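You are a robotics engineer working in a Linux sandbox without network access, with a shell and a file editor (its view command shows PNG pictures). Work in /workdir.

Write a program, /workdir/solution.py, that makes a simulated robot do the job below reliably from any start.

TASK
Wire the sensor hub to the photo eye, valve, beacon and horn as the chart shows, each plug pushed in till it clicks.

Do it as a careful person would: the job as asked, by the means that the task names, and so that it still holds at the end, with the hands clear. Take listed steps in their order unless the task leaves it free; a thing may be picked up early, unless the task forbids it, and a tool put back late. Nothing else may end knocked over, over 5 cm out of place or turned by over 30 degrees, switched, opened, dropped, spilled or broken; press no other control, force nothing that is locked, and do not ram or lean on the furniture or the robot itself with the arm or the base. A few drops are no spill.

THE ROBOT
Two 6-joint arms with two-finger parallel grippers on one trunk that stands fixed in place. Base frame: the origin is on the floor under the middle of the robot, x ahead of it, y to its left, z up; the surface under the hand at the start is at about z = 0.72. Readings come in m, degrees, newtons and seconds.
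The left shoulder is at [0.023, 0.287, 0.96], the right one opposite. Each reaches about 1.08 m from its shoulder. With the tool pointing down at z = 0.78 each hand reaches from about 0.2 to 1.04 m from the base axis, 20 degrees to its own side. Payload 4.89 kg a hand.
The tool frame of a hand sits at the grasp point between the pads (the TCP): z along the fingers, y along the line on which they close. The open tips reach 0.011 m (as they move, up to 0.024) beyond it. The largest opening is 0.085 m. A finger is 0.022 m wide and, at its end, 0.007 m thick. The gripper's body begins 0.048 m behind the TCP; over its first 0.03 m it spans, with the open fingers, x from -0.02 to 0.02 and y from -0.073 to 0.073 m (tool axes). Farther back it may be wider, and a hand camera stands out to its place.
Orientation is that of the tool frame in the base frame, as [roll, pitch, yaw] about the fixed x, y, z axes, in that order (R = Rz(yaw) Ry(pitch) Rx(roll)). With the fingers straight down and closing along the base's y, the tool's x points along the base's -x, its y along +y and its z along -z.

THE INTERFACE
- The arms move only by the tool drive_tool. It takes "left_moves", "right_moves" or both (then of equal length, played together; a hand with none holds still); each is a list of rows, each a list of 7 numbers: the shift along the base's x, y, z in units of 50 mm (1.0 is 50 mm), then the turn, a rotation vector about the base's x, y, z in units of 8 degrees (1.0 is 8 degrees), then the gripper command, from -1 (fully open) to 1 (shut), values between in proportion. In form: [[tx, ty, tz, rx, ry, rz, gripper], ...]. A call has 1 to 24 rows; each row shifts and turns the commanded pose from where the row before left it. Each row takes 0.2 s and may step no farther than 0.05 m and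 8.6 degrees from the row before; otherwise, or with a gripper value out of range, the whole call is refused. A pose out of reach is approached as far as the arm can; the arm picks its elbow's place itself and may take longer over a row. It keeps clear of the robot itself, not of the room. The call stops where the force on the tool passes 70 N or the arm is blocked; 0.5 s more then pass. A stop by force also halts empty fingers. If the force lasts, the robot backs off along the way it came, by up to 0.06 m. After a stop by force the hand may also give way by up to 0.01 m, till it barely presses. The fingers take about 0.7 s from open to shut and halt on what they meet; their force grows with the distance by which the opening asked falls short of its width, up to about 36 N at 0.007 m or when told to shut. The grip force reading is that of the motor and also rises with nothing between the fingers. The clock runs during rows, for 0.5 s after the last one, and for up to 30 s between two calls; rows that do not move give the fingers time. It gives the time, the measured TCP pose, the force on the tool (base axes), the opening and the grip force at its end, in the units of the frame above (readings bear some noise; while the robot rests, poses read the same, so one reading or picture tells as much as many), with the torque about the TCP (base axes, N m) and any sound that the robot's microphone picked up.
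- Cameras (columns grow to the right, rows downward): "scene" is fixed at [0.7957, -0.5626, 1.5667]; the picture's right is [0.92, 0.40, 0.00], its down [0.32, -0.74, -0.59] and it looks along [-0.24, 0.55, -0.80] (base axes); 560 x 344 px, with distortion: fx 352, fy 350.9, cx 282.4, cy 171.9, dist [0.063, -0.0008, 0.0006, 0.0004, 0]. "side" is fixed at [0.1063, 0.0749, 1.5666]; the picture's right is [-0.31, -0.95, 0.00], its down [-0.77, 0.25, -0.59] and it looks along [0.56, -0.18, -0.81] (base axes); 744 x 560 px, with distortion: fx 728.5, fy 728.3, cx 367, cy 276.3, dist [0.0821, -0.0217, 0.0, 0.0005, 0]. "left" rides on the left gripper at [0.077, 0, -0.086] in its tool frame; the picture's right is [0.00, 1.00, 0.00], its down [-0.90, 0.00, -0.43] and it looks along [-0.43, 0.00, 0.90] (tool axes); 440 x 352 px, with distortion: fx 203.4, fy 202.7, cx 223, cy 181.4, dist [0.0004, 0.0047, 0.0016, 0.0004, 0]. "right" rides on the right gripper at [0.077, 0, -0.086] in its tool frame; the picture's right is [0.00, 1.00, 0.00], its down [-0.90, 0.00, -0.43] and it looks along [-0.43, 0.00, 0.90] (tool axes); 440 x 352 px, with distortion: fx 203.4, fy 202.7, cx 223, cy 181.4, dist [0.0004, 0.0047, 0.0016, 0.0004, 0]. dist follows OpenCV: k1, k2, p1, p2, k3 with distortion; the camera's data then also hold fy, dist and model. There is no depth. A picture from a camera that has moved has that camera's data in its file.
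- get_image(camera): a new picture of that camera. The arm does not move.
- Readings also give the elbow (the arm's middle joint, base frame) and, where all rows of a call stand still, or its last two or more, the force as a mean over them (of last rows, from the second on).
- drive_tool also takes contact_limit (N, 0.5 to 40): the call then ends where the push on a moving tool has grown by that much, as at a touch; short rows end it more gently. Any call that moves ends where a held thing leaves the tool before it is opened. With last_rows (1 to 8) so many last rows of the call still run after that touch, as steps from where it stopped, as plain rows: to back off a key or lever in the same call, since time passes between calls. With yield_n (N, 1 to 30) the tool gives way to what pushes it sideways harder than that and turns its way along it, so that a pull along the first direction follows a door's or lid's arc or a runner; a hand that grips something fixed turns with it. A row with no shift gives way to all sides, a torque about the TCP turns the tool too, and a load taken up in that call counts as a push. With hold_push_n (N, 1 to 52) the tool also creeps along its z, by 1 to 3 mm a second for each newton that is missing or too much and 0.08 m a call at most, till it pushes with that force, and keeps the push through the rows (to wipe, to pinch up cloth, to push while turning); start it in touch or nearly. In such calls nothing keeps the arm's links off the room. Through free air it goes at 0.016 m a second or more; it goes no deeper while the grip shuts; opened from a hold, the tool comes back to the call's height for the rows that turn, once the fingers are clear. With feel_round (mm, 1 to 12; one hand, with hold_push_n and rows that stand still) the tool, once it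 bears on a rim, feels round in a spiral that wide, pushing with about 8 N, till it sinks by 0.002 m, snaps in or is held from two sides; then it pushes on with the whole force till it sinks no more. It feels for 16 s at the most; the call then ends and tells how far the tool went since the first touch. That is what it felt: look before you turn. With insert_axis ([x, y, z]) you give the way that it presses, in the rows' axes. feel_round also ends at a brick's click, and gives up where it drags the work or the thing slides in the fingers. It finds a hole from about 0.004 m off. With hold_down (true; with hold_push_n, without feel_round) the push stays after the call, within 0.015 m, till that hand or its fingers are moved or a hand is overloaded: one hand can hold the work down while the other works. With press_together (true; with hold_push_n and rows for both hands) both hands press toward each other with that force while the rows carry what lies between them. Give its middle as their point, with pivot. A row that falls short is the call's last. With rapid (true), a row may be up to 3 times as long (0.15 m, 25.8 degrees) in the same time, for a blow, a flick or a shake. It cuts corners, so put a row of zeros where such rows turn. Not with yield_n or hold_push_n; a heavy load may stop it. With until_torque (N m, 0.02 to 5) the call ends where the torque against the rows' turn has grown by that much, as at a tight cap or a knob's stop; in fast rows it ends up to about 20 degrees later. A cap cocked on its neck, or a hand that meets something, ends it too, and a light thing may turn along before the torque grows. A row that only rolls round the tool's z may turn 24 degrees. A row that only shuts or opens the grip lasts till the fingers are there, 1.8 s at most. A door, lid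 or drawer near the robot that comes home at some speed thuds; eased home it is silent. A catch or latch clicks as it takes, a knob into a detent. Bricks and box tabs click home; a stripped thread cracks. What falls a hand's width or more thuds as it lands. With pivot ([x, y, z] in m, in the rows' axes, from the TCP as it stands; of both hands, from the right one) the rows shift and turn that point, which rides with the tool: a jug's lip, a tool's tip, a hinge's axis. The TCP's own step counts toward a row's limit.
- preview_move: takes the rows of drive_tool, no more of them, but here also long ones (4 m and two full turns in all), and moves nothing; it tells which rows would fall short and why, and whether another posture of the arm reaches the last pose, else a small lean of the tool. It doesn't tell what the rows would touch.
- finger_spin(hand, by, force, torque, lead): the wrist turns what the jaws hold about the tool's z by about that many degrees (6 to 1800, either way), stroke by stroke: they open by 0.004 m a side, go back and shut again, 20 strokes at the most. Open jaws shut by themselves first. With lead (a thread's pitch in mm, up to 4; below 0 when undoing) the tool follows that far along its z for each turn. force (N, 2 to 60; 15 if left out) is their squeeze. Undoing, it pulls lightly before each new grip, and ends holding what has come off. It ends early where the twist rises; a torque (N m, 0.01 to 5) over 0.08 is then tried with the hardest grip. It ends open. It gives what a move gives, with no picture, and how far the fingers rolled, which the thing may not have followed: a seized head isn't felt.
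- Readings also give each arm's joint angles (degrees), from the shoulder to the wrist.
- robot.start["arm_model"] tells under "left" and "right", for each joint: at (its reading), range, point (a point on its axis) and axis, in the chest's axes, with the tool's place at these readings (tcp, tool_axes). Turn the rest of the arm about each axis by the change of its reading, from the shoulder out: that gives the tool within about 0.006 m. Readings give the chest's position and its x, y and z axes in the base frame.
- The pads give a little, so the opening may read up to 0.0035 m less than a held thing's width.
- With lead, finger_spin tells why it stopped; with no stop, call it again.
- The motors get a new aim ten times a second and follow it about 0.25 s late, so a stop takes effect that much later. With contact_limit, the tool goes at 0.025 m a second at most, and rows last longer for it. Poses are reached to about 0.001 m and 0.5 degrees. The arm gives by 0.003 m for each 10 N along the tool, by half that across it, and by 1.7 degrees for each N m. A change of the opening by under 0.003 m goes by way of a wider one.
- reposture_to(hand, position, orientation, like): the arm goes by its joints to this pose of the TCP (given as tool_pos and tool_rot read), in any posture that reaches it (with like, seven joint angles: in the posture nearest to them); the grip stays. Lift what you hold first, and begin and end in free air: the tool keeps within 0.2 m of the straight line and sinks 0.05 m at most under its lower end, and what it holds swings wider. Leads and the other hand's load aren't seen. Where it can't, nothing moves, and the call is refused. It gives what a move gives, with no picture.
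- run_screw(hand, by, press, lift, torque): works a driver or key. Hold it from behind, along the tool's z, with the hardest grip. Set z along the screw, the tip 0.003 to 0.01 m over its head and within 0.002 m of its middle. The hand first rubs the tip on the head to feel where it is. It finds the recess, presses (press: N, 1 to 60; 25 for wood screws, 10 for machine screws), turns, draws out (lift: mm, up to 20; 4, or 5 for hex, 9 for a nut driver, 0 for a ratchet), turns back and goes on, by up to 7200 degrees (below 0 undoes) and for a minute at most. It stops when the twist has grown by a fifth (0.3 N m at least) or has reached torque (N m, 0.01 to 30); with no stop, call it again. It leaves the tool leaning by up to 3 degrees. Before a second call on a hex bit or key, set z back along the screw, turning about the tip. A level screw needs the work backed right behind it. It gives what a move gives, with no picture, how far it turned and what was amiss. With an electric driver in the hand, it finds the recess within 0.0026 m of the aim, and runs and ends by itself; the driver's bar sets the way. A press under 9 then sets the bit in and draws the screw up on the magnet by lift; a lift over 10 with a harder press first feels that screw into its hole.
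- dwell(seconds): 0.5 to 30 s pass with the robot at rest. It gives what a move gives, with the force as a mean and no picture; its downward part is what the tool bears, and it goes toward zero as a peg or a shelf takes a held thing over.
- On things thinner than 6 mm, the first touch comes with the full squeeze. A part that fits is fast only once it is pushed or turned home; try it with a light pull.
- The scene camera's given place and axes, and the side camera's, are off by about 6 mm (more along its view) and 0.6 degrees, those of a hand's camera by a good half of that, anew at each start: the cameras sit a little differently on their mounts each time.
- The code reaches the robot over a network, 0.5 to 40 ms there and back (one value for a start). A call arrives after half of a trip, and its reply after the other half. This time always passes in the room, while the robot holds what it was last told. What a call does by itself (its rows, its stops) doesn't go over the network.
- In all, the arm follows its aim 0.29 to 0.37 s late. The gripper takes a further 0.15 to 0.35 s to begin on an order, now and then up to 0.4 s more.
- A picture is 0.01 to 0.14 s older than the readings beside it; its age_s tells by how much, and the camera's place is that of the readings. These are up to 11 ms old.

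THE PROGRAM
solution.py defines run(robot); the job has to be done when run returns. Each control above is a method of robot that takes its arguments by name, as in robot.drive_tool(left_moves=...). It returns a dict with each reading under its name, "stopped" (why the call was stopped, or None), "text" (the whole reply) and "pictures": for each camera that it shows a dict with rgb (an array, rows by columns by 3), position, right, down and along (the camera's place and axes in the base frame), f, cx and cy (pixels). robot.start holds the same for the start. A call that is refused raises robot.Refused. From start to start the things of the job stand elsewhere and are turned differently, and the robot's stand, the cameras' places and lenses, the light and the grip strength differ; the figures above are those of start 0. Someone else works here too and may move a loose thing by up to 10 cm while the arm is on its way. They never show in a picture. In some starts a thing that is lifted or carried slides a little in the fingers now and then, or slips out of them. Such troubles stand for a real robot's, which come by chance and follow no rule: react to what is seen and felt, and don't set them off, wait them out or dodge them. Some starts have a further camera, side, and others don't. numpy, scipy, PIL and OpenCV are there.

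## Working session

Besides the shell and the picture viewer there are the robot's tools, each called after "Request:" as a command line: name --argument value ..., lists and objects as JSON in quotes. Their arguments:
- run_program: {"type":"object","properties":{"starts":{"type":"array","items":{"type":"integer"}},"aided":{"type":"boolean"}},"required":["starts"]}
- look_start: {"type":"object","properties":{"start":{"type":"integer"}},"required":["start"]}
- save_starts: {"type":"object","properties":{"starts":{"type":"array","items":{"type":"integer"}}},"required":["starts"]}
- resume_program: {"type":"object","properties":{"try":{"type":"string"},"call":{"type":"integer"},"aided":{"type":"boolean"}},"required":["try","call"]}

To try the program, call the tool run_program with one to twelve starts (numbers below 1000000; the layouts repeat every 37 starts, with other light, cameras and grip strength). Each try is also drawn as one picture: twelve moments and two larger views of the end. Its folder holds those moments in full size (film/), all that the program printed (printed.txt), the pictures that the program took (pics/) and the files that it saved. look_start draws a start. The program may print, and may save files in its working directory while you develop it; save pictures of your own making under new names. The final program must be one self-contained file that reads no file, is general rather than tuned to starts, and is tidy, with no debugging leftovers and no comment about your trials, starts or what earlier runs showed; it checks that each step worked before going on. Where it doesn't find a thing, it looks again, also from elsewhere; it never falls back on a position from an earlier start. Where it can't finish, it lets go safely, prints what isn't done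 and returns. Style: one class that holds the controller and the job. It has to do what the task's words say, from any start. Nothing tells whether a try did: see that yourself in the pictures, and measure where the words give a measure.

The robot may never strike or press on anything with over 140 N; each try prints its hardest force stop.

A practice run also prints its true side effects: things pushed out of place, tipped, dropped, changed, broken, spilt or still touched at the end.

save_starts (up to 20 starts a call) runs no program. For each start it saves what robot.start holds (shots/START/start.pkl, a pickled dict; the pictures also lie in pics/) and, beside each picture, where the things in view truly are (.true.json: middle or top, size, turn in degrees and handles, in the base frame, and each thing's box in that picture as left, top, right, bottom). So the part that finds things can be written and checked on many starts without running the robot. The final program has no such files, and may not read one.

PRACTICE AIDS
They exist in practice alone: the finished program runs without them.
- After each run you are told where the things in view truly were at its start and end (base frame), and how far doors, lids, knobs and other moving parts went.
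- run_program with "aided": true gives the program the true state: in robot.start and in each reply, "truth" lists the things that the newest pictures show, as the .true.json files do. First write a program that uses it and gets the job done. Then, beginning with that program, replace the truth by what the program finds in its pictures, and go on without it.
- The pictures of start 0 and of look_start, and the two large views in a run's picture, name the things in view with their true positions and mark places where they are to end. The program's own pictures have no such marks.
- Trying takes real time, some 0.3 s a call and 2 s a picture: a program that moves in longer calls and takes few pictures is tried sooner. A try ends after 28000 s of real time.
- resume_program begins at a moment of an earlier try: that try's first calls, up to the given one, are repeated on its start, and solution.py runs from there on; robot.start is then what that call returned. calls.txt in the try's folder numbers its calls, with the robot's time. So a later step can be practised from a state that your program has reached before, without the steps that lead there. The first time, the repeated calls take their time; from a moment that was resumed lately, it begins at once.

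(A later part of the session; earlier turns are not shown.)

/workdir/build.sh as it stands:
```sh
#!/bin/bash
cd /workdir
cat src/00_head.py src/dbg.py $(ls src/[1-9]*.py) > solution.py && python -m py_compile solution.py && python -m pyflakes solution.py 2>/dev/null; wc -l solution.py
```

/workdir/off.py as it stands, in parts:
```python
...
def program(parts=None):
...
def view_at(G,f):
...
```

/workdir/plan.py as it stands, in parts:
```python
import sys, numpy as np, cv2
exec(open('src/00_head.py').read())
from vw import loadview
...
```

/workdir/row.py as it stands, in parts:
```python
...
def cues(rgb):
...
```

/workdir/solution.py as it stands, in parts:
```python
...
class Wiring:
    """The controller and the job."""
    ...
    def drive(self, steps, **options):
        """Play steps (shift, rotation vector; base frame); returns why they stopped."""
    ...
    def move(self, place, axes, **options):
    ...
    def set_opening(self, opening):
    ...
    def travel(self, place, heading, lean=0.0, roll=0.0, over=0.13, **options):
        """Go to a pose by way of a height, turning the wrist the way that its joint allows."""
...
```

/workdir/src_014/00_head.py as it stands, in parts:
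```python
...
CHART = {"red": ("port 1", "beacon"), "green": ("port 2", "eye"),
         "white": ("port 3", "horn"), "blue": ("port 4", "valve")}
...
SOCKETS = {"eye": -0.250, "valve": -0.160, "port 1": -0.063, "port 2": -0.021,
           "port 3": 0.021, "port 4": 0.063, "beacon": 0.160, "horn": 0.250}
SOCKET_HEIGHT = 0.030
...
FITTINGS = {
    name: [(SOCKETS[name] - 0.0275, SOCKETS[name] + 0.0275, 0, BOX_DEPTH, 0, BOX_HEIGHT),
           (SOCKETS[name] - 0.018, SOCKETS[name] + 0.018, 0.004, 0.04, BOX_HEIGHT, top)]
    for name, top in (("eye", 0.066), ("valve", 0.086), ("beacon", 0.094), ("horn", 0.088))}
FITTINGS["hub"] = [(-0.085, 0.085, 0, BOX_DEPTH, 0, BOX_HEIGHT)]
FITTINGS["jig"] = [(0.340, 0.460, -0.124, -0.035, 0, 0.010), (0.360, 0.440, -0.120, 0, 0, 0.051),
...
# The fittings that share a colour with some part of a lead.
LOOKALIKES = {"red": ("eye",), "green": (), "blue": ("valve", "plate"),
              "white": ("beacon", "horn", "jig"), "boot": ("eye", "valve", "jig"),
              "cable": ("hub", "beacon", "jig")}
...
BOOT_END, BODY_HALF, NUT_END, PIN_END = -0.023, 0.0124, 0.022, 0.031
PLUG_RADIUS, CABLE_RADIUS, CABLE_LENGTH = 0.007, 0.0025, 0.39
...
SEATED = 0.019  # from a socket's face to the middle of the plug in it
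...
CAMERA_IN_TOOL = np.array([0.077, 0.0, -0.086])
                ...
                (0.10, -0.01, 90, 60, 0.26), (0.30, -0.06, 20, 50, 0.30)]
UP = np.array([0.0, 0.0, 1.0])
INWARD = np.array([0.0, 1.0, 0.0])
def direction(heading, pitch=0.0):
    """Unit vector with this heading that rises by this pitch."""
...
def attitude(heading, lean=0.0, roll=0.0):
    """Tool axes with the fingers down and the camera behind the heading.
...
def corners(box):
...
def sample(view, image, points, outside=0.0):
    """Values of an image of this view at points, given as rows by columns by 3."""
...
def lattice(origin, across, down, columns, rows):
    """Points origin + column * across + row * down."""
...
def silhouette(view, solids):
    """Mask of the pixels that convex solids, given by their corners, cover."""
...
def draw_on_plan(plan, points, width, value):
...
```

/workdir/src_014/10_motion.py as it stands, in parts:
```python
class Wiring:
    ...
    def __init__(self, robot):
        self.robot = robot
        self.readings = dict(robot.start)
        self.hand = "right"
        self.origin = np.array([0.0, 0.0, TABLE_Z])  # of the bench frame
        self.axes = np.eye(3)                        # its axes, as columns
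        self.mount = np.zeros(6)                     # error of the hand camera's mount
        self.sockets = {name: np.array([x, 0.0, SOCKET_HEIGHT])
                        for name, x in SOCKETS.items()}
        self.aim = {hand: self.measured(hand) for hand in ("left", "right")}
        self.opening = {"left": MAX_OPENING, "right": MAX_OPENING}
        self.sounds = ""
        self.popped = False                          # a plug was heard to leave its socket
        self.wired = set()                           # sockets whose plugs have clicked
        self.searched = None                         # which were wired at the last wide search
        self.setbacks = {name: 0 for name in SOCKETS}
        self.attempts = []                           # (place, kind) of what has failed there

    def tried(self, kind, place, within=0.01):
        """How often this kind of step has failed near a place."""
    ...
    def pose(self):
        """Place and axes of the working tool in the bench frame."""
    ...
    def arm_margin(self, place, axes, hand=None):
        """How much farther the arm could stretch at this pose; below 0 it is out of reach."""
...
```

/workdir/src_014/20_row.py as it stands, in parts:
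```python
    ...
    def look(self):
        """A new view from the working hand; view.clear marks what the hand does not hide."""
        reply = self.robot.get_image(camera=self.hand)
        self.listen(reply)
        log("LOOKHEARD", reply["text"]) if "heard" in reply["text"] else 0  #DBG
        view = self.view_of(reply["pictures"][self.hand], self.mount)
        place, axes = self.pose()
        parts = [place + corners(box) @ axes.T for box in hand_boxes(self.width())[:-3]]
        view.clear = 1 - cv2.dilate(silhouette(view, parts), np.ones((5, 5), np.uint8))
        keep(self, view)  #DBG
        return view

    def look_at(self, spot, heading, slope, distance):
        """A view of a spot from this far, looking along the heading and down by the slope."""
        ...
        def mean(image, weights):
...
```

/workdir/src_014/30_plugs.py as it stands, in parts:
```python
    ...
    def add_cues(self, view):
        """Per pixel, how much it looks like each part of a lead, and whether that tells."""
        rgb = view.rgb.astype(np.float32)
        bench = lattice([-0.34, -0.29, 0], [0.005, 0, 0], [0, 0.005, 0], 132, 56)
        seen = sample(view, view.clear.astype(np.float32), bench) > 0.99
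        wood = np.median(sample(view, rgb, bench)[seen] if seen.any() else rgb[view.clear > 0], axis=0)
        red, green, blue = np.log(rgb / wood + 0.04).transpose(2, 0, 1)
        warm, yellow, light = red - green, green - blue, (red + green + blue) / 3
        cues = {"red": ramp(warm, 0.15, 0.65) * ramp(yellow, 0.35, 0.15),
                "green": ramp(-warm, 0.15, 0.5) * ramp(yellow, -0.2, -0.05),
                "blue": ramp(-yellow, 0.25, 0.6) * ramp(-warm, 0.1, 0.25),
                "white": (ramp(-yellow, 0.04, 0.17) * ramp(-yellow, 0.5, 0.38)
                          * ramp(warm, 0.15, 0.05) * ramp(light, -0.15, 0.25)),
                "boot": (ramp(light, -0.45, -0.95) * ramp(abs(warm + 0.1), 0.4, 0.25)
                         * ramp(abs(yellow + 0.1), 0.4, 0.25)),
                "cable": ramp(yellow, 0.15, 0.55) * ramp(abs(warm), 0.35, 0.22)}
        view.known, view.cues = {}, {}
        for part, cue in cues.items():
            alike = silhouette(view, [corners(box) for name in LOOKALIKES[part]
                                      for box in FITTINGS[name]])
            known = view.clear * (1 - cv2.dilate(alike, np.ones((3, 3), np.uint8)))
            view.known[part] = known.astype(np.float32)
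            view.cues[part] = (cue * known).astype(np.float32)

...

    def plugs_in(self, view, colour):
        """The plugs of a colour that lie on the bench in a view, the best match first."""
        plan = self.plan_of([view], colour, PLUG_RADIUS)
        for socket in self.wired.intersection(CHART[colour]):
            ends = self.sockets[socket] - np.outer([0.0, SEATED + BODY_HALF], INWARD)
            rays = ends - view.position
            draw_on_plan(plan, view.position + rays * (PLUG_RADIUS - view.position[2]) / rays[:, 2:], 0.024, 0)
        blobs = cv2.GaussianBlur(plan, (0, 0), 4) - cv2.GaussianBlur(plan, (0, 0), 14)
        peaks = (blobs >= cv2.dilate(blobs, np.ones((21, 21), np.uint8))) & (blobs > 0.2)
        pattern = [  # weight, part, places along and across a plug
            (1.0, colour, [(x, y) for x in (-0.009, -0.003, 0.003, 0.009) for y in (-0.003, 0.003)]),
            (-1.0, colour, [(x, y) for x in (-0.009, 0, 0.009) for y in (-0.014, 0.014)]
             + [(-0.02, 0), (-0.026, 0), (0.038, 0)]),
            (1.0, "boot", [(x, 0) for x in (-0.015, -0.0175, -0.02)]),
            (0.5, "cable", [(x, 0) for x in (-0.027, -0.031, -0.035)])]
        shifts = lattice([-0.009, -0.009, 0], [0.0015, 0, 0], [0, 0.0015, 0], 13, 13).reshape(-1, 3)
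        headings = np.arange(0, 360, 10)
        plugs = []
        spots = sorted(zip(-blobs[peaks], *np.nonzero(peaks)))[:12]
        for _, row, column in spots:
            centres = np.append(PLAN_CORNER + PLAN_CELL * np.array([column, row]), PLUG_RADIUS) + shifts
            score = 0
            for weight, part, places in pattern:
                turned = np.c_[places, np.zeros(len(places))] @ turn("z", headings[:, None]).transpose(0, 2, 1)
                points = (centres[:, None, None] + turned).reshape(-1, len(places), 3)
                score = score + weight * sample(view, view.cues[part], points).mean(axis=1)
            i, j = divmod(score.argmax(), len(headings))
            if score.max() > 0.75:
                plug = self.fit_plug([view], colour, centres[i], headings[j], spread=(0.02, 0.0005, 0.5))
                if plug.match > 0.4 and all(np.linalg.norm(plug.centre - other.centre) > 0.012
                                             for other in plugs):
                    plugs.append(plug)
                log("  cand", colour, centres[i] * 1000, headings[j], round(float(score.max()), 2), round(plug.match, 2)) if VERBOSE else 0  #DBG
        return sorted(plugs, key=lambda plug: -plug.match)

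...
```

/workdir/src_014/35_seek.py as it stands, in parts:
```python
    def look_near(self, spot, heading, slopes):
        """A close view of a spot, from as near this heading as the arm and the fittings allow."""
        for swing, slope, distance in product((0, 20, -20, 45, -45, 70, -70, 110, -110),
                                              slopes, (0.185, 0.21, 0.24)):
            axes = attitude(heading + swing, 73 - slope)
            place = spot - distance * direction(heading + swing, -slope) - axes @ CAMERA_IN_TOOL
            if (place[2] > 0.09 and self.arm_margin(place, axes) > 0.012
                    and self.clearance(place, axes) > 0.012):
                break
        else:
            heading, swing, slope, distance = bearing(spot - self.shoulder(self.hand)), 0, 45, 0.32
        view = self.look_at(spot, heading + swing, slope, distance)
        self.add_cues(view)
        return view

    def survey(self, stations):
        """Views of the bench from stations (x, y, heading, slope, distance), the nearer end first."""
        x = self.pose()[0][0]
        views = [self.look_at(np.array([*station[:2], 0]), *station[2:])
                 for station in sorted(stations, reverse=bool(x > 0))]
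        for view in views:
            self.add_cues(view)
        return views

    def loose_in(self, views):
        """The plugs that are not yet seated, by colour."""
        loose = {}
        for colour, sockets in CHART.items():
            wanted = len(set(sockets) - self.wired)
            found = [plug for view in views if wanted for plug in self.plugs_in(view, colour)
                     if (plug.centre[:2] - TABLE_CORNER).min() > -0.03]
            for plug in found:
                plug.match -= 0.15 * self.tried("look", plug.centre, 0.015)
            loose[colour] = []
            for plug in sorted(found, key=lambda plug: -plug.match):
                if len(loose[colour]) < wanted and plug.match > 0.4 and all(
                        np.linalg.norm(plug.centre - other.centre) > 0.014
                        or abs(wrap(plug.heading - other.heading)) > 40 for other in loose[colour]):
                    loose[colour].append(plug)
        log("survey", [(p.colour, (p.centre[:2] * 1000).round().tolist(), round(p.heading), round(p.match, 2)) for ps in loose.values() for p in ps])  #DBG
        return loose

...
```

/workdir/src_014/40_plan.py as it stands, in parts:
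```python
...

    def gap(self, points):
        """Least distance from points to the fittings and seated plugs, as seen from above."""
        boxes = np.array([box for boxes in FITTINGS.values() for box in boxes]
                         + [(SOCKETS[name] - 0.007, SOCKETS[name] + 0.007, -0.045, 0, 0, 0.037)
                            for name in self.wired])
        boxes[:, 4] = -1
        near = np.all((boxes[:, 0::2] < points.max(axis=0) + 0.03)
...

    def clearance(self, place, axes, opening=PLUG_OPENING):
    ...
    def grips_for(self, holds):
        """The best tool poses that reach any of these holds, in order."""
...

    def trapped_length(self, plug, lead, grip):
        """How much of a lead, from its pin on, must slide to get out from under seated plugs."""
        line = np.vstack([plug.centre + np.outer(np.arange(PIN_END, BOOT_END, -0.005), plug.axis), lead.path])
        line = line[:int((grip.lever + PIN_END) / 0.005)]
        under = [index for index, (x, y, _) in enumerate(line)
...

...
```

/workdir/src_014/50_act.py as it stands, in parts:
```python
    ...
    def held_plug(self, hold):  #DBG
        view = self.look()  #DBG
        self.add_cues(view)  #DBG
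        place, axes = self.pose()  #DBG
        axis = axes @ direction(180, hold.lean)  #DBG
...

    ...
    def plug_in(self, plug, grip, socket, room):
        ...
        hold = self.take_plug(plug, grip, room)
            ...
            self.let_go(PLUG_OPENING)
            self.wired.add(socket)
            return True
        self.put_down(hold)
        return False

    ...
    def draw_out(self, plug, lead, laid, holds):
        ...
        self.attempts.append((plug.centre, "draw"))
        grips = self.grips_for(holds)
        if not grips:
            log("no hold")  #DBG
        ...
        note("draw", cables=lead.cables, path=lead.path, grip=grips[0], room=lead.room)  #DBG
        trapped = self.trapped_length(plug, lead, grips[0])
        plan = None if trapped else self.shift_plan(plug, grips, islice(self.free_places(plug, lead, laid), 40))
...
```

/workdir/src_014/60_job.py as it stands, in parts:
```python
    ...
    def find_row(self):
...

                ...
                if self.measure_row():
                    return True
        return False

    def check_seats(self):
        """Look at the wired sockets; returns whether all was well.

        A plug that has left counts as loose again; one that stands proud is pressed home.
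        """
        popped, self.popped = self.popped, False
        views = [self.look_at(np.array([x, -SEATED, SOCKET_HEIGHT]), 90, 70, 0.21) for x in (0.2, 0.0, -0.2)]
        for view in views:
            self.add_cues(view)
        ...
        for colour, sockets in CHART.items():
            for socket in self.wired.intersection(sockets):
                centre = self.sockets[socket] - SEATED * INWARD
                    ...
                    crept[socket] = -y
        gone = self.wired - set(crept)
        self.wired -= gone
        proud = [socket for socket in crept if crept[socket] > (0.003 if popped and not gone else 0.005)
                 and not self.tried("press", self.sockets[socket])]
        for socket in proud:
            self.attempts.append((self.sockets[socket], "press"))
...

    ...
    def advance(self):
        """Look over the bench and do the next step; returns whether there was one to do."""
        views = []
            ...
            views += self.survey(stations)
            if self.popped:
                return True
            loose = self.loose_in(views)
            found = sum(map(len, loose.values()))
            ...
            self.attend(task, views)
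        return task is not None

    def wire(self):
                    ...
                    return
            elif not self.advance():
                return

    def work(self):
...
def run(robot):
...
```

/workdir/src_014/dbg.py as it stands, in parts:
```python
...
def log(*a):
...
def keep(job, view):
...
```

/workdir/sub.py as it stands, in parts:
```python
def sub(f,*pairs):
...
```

```bash
cd /workdir && python - <<'E'
from sub import *
sub('00_head.py',
('''FITTINGS["hub"] =''','''FITTINGS["lamp"] = FITTINGS["beacon"][1:]
FITTINGS["hub"] ='''),
('''LOOKALIKES = {"red": ("eye",), "green"''','''LOOKALIKES = {"red": ("eye", "lamp"), "green"'''))
sub('30_plugs.py',
('''        view.known, view.cues = {}, {}
        for part, cue in cues.items():
            alike = silhouette(view, [corners(box) for name in LOOKALIKES[part]
                                      for box in FITTINGS[name]])
''','''        view.known, view.cues = {}, {}
        seated = silhouette(view, [corners(box) for box in self.seated_boxes()])
        for part, cue in cues.items():
            alike = seated | silhouette(view, [corners(box) for name in LOOKALIKES[part]
                                               for box in FITTINGS[name]])
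'''),
('''        for socket in self.wired.intersection(CHART[colour]):
            ends = self.sockets[socket] - np.outer([0.0, SEATED + BODY_HALF], INWARD)
            rays = ends - view.position
            draw_on_plan(plan, view.position + rays * (PLUG_RADIUS - view.position[2]) / rays[:, 2:], 0.024, 0)
''',''),
('''        shifts = lattice([-0.009, -0.009, 0]''','''        cues = {part: view.cues[part] + 0.3 * (1 - view.known[part]) for part in ("boot", "cable")}
        cues[colour] = view.cues[colour]
        shifts = lattice([-0.009, -0.009, 0]'''),
('''weight * sample(view, view.cues[part], points).mean(axis=1)''','''weight * sample(view, cues[part], points).mean(axis=1)'''))
sub('40_plan.py',
('''    def gap(self, points):
        """Least distance from points to the fittings and seated plugs, as seen from above."""
        boxes = np.array([box for boxes in FITTINGS.values() for box in boxes]
                         + [(SOCKETS[name] - 0.007, SOCKETS[name] + 0.007, -0.045, 0, 0, 0.037)
                            for name in self.wired])
''','''    def seated_boxes(self):
        return [(SOCKETS[name] - PLUG_RADIUS, SOCKETS[name] + PLUG_RADIUS, -0.045, 0,
                 SOCKET_HEIGHT - PLUG_RADIUS, SOCKET_HEIGHT + PLUG_RADIUS) for name in self.wired]

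    def gap(self, points):
        """Least distance from points to the fittings and seated plugs, as seen from above."""
        boxes = np.array([box for boxes in FITTINGS.values() for box in boxes] + self.seated_boxes())
'''))
sub('60_job.py',
('''        popped, self.popped = self.popped, False
''','''        popped, self.popped = self.popped, False
        expected, self.wired = self.wired, set()
'''),
('''self.wired.intersection(sockets):''','''expected.intersection(sockets):'''),
('''        gone = self.wired - set(crept)
        self.wired -= gone
''','''        self.wired, gone = set(crept), expected - set(crept)
'''))
E
cat > t_reg.py <<'E'
"""recompute the logged surveys with the present code; print what differs"""
import sys,re,ast,glob,os
os.environ['OMP_NUM_THREADS']='1'; os.environ['OPENBLAS_NUM_THREADS']='1'
from off import *
from multiprocessing import Pool
cv2.setNumThreads(1)
G=program()
def one(run):
    lines=[l.rstrip() for l in open(f'{run}/log.txt') if not l.startswith('drive')]
    out=[]; block=[]; n=0
    for i,l in enumerate(lines):
        if l.startswith('VIEW'): block.append(int(l.split()[1])); continue
        if l.startswith('survey') and lines[i-1].startswith('VIEW') and len(block)>=2 and not lines[i+1].startswith('unsure'):
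            old=ast.literal_eval(l[7:]); views=[]
            for k in block:
                job,v=view_at(G,f'{run}/view{k:03d}.pkl'); job.add_cues(v); views.append(v)
            new=[p for ps in job.loose_in(views).values() for p in ps]; n+=1
            same=lambda o,p:o[0]==p.colour and np.hypot(*(np.array(o[1])-p.centre[:2]*1000))<5 and abs(G['wrap'](o[2]-p.heading))<20
            lost=[o for o in old if not any(same(o,p) for p in new)]
            gained=[(p.colour,(p.centre[:2]*1000).round().tolist(),round(p.heading),round(p.match,2)) for p in new if not any(same(o,p) for o in old)]
            if lost or gained: out.append(f'{run[5:]} v{block[0]}-{block[-1]} lost {lost} gained {gained}')
            if lines[i+1].startswith('lost') and len(block)==2: continue
        if not l.startswith('lost'): block=[]
    return n,out
if __name__=='__main__':
    runs=[r for a in sys.argv[1:] for r in sorted(glob.glob(f'runs/{a}*'))]
    tot=0
    with Pool(2) as P:
        for n,out in P.imap(one,runs):
            tot+=n
            for o in out: print(o,flush=True)
    print(tot,'surveys')
E
time python t_reg.py 015 014
```

```text
015_start0 v36-37 lost [] gained [('red', [81.0, -9.0], -2, 0.66)]
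015_start0 v36-42 lost [] gained [('red', [81.0, -8.0], 0, 0.67)]
015_start0 v47-48 lost [] gained [('red', [81.0, -9.0], 0, 0.66)]
015_start0 v47-53 lost [('red', [185.0, -7.0], 263, 0.49)] gained [('red', [81.0, -9.0], 0, 0.67)]
015_start0 v57-63 lost [] gained [('red', [81.0, -9.0], 0, 0.68)]
145 surveys
real	1m59.791s
user	3m14.345s
sys	0m38.275s
```

```bash
cd /workdir && (python t_reg.py 013 012 011 > /tmp/reg.txt 2>&1 &) ; cat mkres.py; sed -n '150,156p' runs/013_start0/calls.txt | cut -c1-160; wc -l runs/013_start0/calls.txt runs/015_start0/calls.txt; sed -n '1,3p;150,158p' runs/015_start0/calls.txt | cut -c1-160; head -5 runs/015_start0/log.txt | cut -c1-200
```

```text
"""build a solution.py that goes on from just before a view of an earlier try; prints the call to resume at"""
import sys,pickle,os,re
run,k=sys.argv[1],int(sys.argv[2])
os.system('./build.sh')
st=pickle.load(open(f'runs/{run}/view{k:03d}.pkl','rb'))['state']
calls=[l.split() for l in open(f'runs/{run}/calls.txt') if 'get_image' in l]
r=st['readings']
extra=f'''

def run(robot):
    robot.start.setdefault("arm_model", {r['arm_model']!r})
    robot.start.setdefault("chest position", {r['chest position']!r})
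    job = Wiring(robot)
    job.origin, job.axes, job.mount = np.array({st['origin'].tolist()}), np.array({st['axes'].tolist()}), np.array({st['mount'].tolist()})
    job.sockets = {{k: np.array(v) for k, v in {({a:b.tolist() for a,b in st['sockets'].items()})!r}.items()}}
    job.wired = set({sorted(st['wired'])!r})
    job.find_row = lambda: True
    {sys.argv[3] if len(sys.argv)>3 else 'pass'}
    job.work()
'''
open('solution.py','a').write(extra)
print('resume at call',int(calls[k-1][0])-1, sorted(st['wired']))
150 361.9 s drive_tool
151 363.1 s drive_tool
152 366.6 s drive_tool
153 369.1 s drive_tool
154 369.1 s get_image
155 371.8 s drive_tool
156 371.9 s get_image
  385 runs/013_start0/calls.txt
  356 runs/015_start0/calls.txt
  741 total
1 3.0 s drive_tool
2 6.4 s drive_tool
3 6.4 s get_image
150 359.7 s drive_tool
151 361.4 s drive_tool
152 362.4 s drive_tool
153 364.9 s drive_tool
154 365.7 s drive_tool
155 367.2 s drive_tool
156 367.2 s get_image
157 369.9 s drive_tool
158 369.9 s get_image
drive 365.7 [-171.  -141.   201.5] [ 0.4  0.1 -0.8] 0.022  
drive 367.2 [-170.3 -151.4  258.2] [-0.1 -0.2 -0.6] 0.022  
VIEW 1
drive 369.9 [ 169.8 -151.6  255.8] [ 0.6 -0.4 -0.9] 0.022  
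VIEW 2
```

```bash
cd /workdir && sleep 420; cat /tmp/reg.txt
```

```text
multiprocessing.pool.RemoteTraceback: 
"""
Traceback (most recent call last):
  File "/workdir/t_reg.py", line 14, in one
    old=ast.literal_eval(l[7:]); views=[]
ValueError: malformed node or string on line 1: <ast.Call object at 0x7f6ed6949a10>
"""

The above exception was the direct cause of the following exception:

Traceback (most recent call last):
  File "/workdir/t_reg.py", line 29, in <module>
    for n,out in P.imap(one,runs):
                 ~~~~~~^^^^^^^^^^
ValueError: malformed node or string on line 1: <ast.Call object at 0x7f6ed6949a10>
```

```bash
cd /workdir && sed -i 's/ast.literal_eval(l\[7:\])/eval(l[7:],{"np":np,"array":np.array})/' t_reg.py && grep -m2 survey runs/012_start0/log.txt | cut -c1-200; (python t_reg.py 012 > /tmp/reg.txt 2>&1 &) ; sleep 3; python - <<'E'
from sub import *
sub('10_motion.py',
('''        self.setbacks =''','''        self.blanks = 0                              # searches since then that found nothing
        self.setbacks ='''))
sub('30_plugs.py',
('''            if score.max() > 0.75:
''','''            if score.max() > 0.35 + self.least_match():
'''),
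('''                if plug.match > 0.4 and all(np.linalg.norm(plug.centre - other.centre) > 0.012
                                             for other in plugs):''','''                if plug.match > self.least_match() and all(
                        np.linalg.norm(plug.centre - other.centre) > 0.012 for other in plugs):'''),
('''    def plugs_in(self''','''    def least_match(self):
        """How well a plug must match to be heeded; less will do when searches have found nothing."""
        return 0.4 * 0.6 ** self.blanks

    def plugs_in(self'''))
sub('35_seek.py',
('''            axes = attitude(heading + swing, 73 - slope)
            place = spot - distance * direction(heading + swing, -slope) - axes @ CAMERA_IN_TOOL
            if (place[2] > 0.09 and self.arm_margin(place, axes) > 0.012
                    and self.clearance(place, axes) > 0.012):
''','''            axes = attitude(heading + swing, 73 - slope)
            sight = spot - np.outer(np.linspace(0.02, distance, 30), direction(heading + swing, -slope))
            place = sight[-1] - axes @ CAMERA_IN_TOOL
            if (place[2] > 0.09 and self.arm_margin(place, axes) > 0.012
                    and self.clearance(place, axes) > 0.012 and self.gap(sight, seated=False) > 0.005):
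'''),
('''        """Views of the bench from stations (x, y, heading, slope, distance), the nearer end first."""
        x = self.pose()[0][0]
        views = [self.look_at(np.array([*station[:2], 0]), *station[2:])
                 for station in sorted(stations, reverse=bool(x > 0))]
        for view in views:
            self.add_cues(view)
        return views
''','''        """Views of the bench from stations, the nearer end first; after a blank, from other sides."""
        swing = (0, 35, -35, 0)[self.blanks]
        views = []
        for x, y, heading, slope, distance in sorted(stations, reverse=bool(self.pose()[0][0] > 0)):
            spot = np.array([x, y, 0])
            views.append(self.look_near(spot, heading + swing, (slope,), (distance - 0.04, distance)) if swing
                         else self.look_at(spot, heading, slope, distance))
            self.add_cues(views[-1])
        return views
'''),
('''def look_near(self, spot, heading, slopes):''','''def look_near(self, spot, heading, slopes, distances=(0.185, 0.21, 0.24)):'''),
('''product((0, 20, -20, 45, -45, 70, -70, 110, -110),
                                              slopes, (0.185, 0.21, 0.24)):''','''product((0, 20, -20, 45, -45, 70, -70, 110, -110), slopes, distances):'''),
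('''                plug.match -= 0.15 * self.tried("look", plug.centre, 0.015)''','''                plug.match *= 0.75 ** self.tried("look", plug.centre, 0.015)'''),
('''plug.match > 0.4 and all(
                        np.linalg.norm(plug.centre - other.centre) > 0.014''','''plug.match > self.least_match() and all(
                        np.linalg.norm(plug.centre - other.centre) > 0.014'''))
sub('40_plan.py',
('''    def gap(self, points):
        """Least distance from points to the fittings and seated plugs, as seen from above."""
        boxes = np.array([box for boxes in FITTINGS.values() for box in boxes] + self.seated_boxes())
''','''    def gap(self, points, seated=True):
        """Least distance from points to the fittings and seated plugs, or to what is under them."""
        boxes = np.array([box for boxes in FITTINGS.values() for box in boxes]
                         + (self.seated_boxes() if seated else []))
'''))
E
grep -n "look_near" src/*.py
```

```text
survey [('red', [-163.0, -136.0], 183, 0.86), ('red', [259.0, -38.0], 9, 0.83), ('green', [-35.0, -282.0], 271, 0.88), ('green', [257.0, -126.0], 348, 0.84), ('white', [-293.0, -35.0], 187, 0.83), ('w
survey [('red', [-174.0, -140.0], 184, 0.87), ('red', [239.0, -164.0], 329, 0.85), ('green', [248.0, -121.0], 345, 0.88), ('green', [-41.0, -283.0], 272, 0.88), ('white', [-295.0, -32.0], 172, 0.85), 
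src/35_seek.py:1:    def look_near(self, spot, heading, slopes, distances=(0.185, 0.21, 0.24)):
src/35_seek.py:22:            views.append(self.look_near(spot, heading + swing, (slope,), (distance - 0.04, distance)) if swing
src/35_seek.py:50:            views.append(self.look_near(plug.centre, plug.heading + swing,
src/50_act.py:252:        views = views + [self.look_near(end.centre - 0.06 * end.axis, end.heading, (68, 58, 48))]
```

```bash
cd /workdir && python - <<'E'
from sub import *
sub('10_motion.py',
('''        keep(self, view)  #DBG
''','''        keep(self, view)  #DBG
        self.add_cues(view)
'''),
('''        self.blanks = 0                              # searches since then that found nothing
''','''        self.blanks = 0                              # searches in a row that found nothing
'''))
sub('30_plugs.py',('0.4 * 0.6 ** self.blanks','0.4 * 0.7 ** self.blanks'))
sub('35_seek.py',
('''        view = self.look_at(spot, heading + swing, slope, distance)
        self.add_cues(view)
        return view
''','''        return self.look_at(spot, heading + swing, slope, distance)
'''),
('''            self.add_cues(views[-1])
''',''),
('''        swing = (0, 35, -35, 0)[self.blanks]''','''        swing = SEARCH_SWINGS[self.blanks]'''))
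sub('00_head.py',('''UP = np.array''','''SEARCH_SWINGS = (0, 35, -35, 70)
UP = np.array'''))
sub('50_act.py',
('''        self.add_cues(view)  #DBG
''',''),
('''            self.wired.add(socket)
            return True
''','''            self.wired.add(socket)
            self.blanks = 0
            return True
'''),
('''        grips = self.grips_for(holds)
''','''        caught = self.trapped_length(plug, lead, 0.08)
        for hold in holds:
            hold.cost += 0.15 * (hold.lever + PIN_END < caught)
        grips = self.grips_for(holds)
'''),
('''self.trapped_length(plug, lead, grips[0])''','''self.trapped_length(plug, lead, grips[0].lever)'''))
sub('40_plan.py',
('''def trapped_length(self, plug, lead, grip):
        """How much of a lead, from its pin on, must slide to get out from under seated plugs."""''',
'''def trapped_length(self, plug, lead, lever):
        """How far a lead must slide to get its part before a hold out from under seated plugs."""'''),
('''(grip.lever + PIN_END) / 0.005''','''(lever + PIN_END) / 0.005'''))
sub('60_job.py',
('''        """Look at the wired sockets; returns whether all was well.

        A plug that has left counts as loose again; one that stands proud is pressed home.
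''','''        """Look at the sockets; returns whether all was well.

        A plug that has left counts as loose again; one that stands proud,
        or was not heard to click, is pressed home.
'''),
('''        for view in views:
            self.add_cues(view)
        crept''','''        crept'''),
('''expected.intersection(sockets):''','''sockets:'''),
('''        proud = [socket for socket in crept if crept[socket] > (0.003 if popped and not gone else 0.005)
                 and not self.tried("press", self.sockets[socket])]
''','''        play = 0.003 if popped and not gone else 0.005
        proud = [socket for socket in crept if (crept[socket] > play or socket not in expected)
                 and not self.tried("press", self.sockets[socket])]
'''),
('''        """Look over the bench and do the next step; returns whether there was one to do."""''','''        """Look over the bench and do the next step."""'''),
('''            if self.popped:
                return True
''','''            if self.popped:
                return
'''),
('''loose):
                return True
''','''loose):
                return
'''),
('''        return task is not None
''','''        else:
            self.blanks += 1
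            self.check_seats()
'''),
('''            elif not self.advance():
                return
''','''            elif self.blanks == len(SEARCH_SWINGS):
                return
            else:
                self.advance()
'''))
E
sed -i 's/job.add_cues(v); //; s/; job.add_cues(v)$//' t_reg.py t_att.py t_one.py; grep -n add_cues *.py | grep -v solution; ./build.sh; cat /tmp/reg.txt
```

```text
t_dbg.py:8:    job,v=view_at(G,f'runs/{run}/view{int(k):03d}.pkl'); job.add_cues(v)
t_det.py:13:        job,v=view_at(G,f'runs/008_start{s}/view{k:03d}.pkl'); t=time.time(); job.add_cues(v)
t_dims.py:11:        job=job_at(G,f'runs/008_start{s}/view{k:03d}.pkl'); j2.readings=job.readings; j2.robot=job.robot; v=j2.look(); j2.add_cues(v); vs.append(v)
t_over.py:7:        job,v=view_at(G,f'runs/{run}/view{k:03d}.pkl'); job.add_cues(v); vs.append(v)
t_pitch.py:16:                    job,v=view_at(G,f'runs/{run}/view{kk:03d}.pkl'); job.add_cues(v); vs.append(v)
t_plan.py:9:        job,v=view_at(G,f'runs/008_start{s}/view{k:03d}.pkl'); job.add_cues(v); views.append(v)
1463 solution.pyTraceback (most recent call last):
  File "<stdin>", line 2, in <module>
  File "/workdir/sub.py", line 5, in sub
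    assert s.count(a)==1,(f,a,s.count(a))
           ^^^^^^^^^^^^^
AssertionError: ('/workdir/src/10_motion.py', '        keep(self, view)  #DBG\n', 0)
```

```bash
cd /workdir && grep -n "keep(" src/*.py; grep -n "def look\b\|def look(" src/*.py; ps aux | grep t_reg | head -3
```

```text
src/20_row.py:28:        keep(self, view)  #DBG
src/dbg.py:9:def keep(job, view):
src/20_row.py:19:    def look(self):
```

```bash
cd /workdir && python - <<'E'
from sub import *
sub('20_row.py',
('''        keep(self, view)  #DBG
''','''        keep(self, view)  #DBG
        self.add_cues(view)
'''))
sub('10_motion.py',
('''        self.blanks = 0                              # searches since then that found nothing
''','''        self.blanks = 0                              # searches in a row that found nothing
'''))
sub('30_plugs.py',('0.4 * 0.6 ** self.blanks','0.4 * 0.7 ** self.blanks'))
sub('35_seek.py',
('''        view = self.look_at(spot, heading + swing, slope, distance)
        self.add_cues(view)
        return view
''','''        return self.look_at(spot, heading + swing, slope, distance)
'''),
('''            self.add_cues(views[-1])
''',''),
('''        swing = (0, 35, -35, 0)[self.blanks]''','''        swing = SEARCH_SWINGS[self.blanks]'''))
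sub('00_head.py',('''UP = np.array''','''SEARCH_SWINGS = (0, 35, -35, 70)
UP = np.array'''))
sub('50_act.py',
('''        self.add_cues(view)  #DBG
''',''),
('''            self.wired.add(socket)
            return True
''','''            self.wired.add(socket)
            self.blanks = 0
            return True
'''),
('''        grips = self.grips_for(holds)
''','''        caught = self.trapped_length(plug, lead, 0.08)
        for hold in holds:
            hold.cost += 0.15 * (hold.lever + PIN_END < caught)
        grips = self.grips_for(holds)
'''),
('''self.trapped_length(plug, lead, grips[0])''','''self.trapped_length(plug, lead, grips[0].lever)'''))
sub('40_plan.py',
('''def trapped_length(self, plug, lead, grip):
        """How much of a lead, from its pin on, must slide to get out from under seated plugs."""''',
'''def trapped_length(self, plug, lead, lever):
        """How far a lead must slide to get its part before a hold out from under seated plugs."""'''),
('''(grip.lever + PIN_END) / 0.005''','''(lever + PIN_END) / 0.005'''))
sub('60_job.py',
('''        """Look at the wired sockets; returns whether all was well.

        A plug that has left counts as loose again; one that stands proud is pressed home.
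''','''        """Look at the sockets; returns whether all was well.

        A plug that has left counts as loose again; one that stands proud,
        or was not heard to click, is pressed home.
'''),
('''        for view in views:
            self.add_cues(view)
        crept''','''        crept'''),
('''expected.intersection(sockets):''','''sockets:'''),
('''        proud = [socket for socket in crept if crept[socket] > (0.003 if popped and not gone else 0.005)
                 and not self.tried("press", self.sockets[socket])]
''','''        play = 0.003 if popped and not gone else 0.005
        proud = [socket for socket in crept if (crept[socket] > play or socket not in expected)
                 and not self.tried("press", self.sockets[socket])]
'''),
('''        """Look over the bench and do the next step; returns whether there was one to do."""''','''        """Look over the bench and do the next step."""'''),
('''            if self.popped:
                return True
''','''            if self.popped:
                return
'''),
('''loose):
                return True
''','''loose):
                return
'''),
('''        return task is not None
''','''        else:
            self.blanks += 1
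            self.check_seats()
'''),
('''            elif not self.advance():
                return
''','''            elif self.blanks == len(SEARCH_SWINGS):
                return
            else:
                self.advance()
'''))
E
./build.sh; grep -n "add_cues" solution.py t_att.py t_reg.py; sleep 200; cat /tmp/reg.txt
```

```text
1469 solution.py
solution.py:430:        self.add_cues(view)
solution.py:572:    def add_cues(self, view):
012_start0 v37-43 lost [('white', [-226.0, -371.0], 103, 0.71)] gained [('white', [97.0, -33.0], 25, 0.63)]
012_start19 v128-129 lost [('blue', [-27.0, -31.0], 142, np.float64(0.44))] gained []
012_start24 v99-100 lost [] gained [('red', [-122.0, -124.0], 159, 0.48)]
012_start24 v110-111 lost [] gained [('red', [-122.0, -124.0], 159, 0.4)]
012_start24 v110-116 lost [] gained [('red', [-122.0, -124.0], 158, 0.53)]
012_start24 v121-122 lost [] gained [('red', [-122.0, -124.0], 158, 0.52)]
012_start24 v121-127 lost [] gained [('red', [-121.0, -124.0], 158, 0.52)]
012_start24 v135-136 lost [] gained [('red', [-123.0, -123.0], 157, 0.48)]
012_start24 v135-141 lost [('red', [-422.0, -69.0], 79, np.float64(0.4))] gained [('red', [-123.0, -122.0], 156, 0.49)]
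012_start24 v145-146 lost [] gained [('red', [-123.0, -123.0], 158, 0.42)]
012_start24 v145-151 lost [] gained [('red', [-123.0, -123.0], 156, 0.5)]
012_start24 v154-155 lost [] gained [('red', [-124.0, -124.0], 159, 0.55)]
012_start24 v154-160 lost [] gained [('red', [-123.0, -124.0], 155, 0.56)]
012_start24 v163-164 lost [] gained [('red', [-125.0, -124.0], 158, 0.59)]
012_start24 v163-169 lost [] gained [('red', [-125.0, -124.0], 158, 0.59)]
012_start24 v172-173 lost [('white', [-105.0, -114.0], 135, np.float64(0.76))] gained [('red', [-126.0, -125.0], 159, 0.66), ('white', [-111.0, -115.0], 134, 0.82)]
012_start24 v172-178 lost [] gained [('red', [-126.0, -126.0], 159, 0.68)]
012_start24 v181-182 lost [('white', [-105.0, -115.0], 134, np.float64(0.76))] gained [('red', [-126.0, -125.0], 158, 0.69), ('white', [-111.0, -115.0], 134, 0.83)]
012_start24 v181-187 lost [('white', [-106.0, -116.0], 138, np.float64(0.82))] gained [('red', [-126.0, -125.0], 158, 0.69), ('white', [-111.0, -115.0], 134, 0.83)]
174 surveys
```

```bash
cd /workdir && cat > stress_drop.py <<'E'


# practice only: let the plug go on the way now and then, to exercise the recoveries
import random
_rng = random.Random()
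_carry = Wiring.carry


def _carry_drop(self, hold, socket):
    if not hasattr(self, "drops"):
        self.drops = 0
        _rng.seed(int(abs(self.origin[0]) * 1e7))
    if self.drops >= 3 or _rng.random() > 0.15 + 0.08 * len(self.wired):
        return _carry(self, hold, socket)
    self.drops += 1
    kind = _rng.choice(["front", "front", "side", "high"])
    seat = _carry(self, hold, socket)
    if seat:
        place, axes = self.pose()
        if kind == "side":
            self.move(place + np.array([0, -0.015, 0.04]), axes, contact_limit=5)
            self.travel(place + np.array([_rng.uniform(-0.03, 0.03), -0.005, 0.05]), 90 + _rng.choice([-60, 60]), 10, over=0.09, contact_limit=5)
        if kind == "high":
            self.move(place + np.array([0, -0.03, 0.04]), axes, contact_limit=5)
        log("DROP", kind, self.pose()[0] * 1000)
        self.set_opening(0.022)
        self.drive([(np.zeros(3), np.zeros(3))] * 3)
        self.move(self.pose()[0] + 0.03 * UP, self.pose()[1], contact_limit=3)
        self.set_opening(0.0)
    return None


Wiring.carry = _carry_drop
E
./build.sh && cat stress_drop.py >> solution.py && python -m py_compile solution.py && cat ev.sh
```

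```text
1469 solution.py
#!/bin/bash
# events of a run, with the last view number
awk '/^VIEW/{v=$2;next} /^drive/{ if ($0 ~ /stopped|heard|it sank|felt/) print "      " substr($0,1,110); next} /^(fit|match|survey)/{next} {print "v" v, $0}' /workdir/runs/$1/log.txt | sed "s/(right hand): //; s/the force on the tool changed.*/touch/" | cut -c1-150 | grep -Ev "${2:-zzzz}"
```

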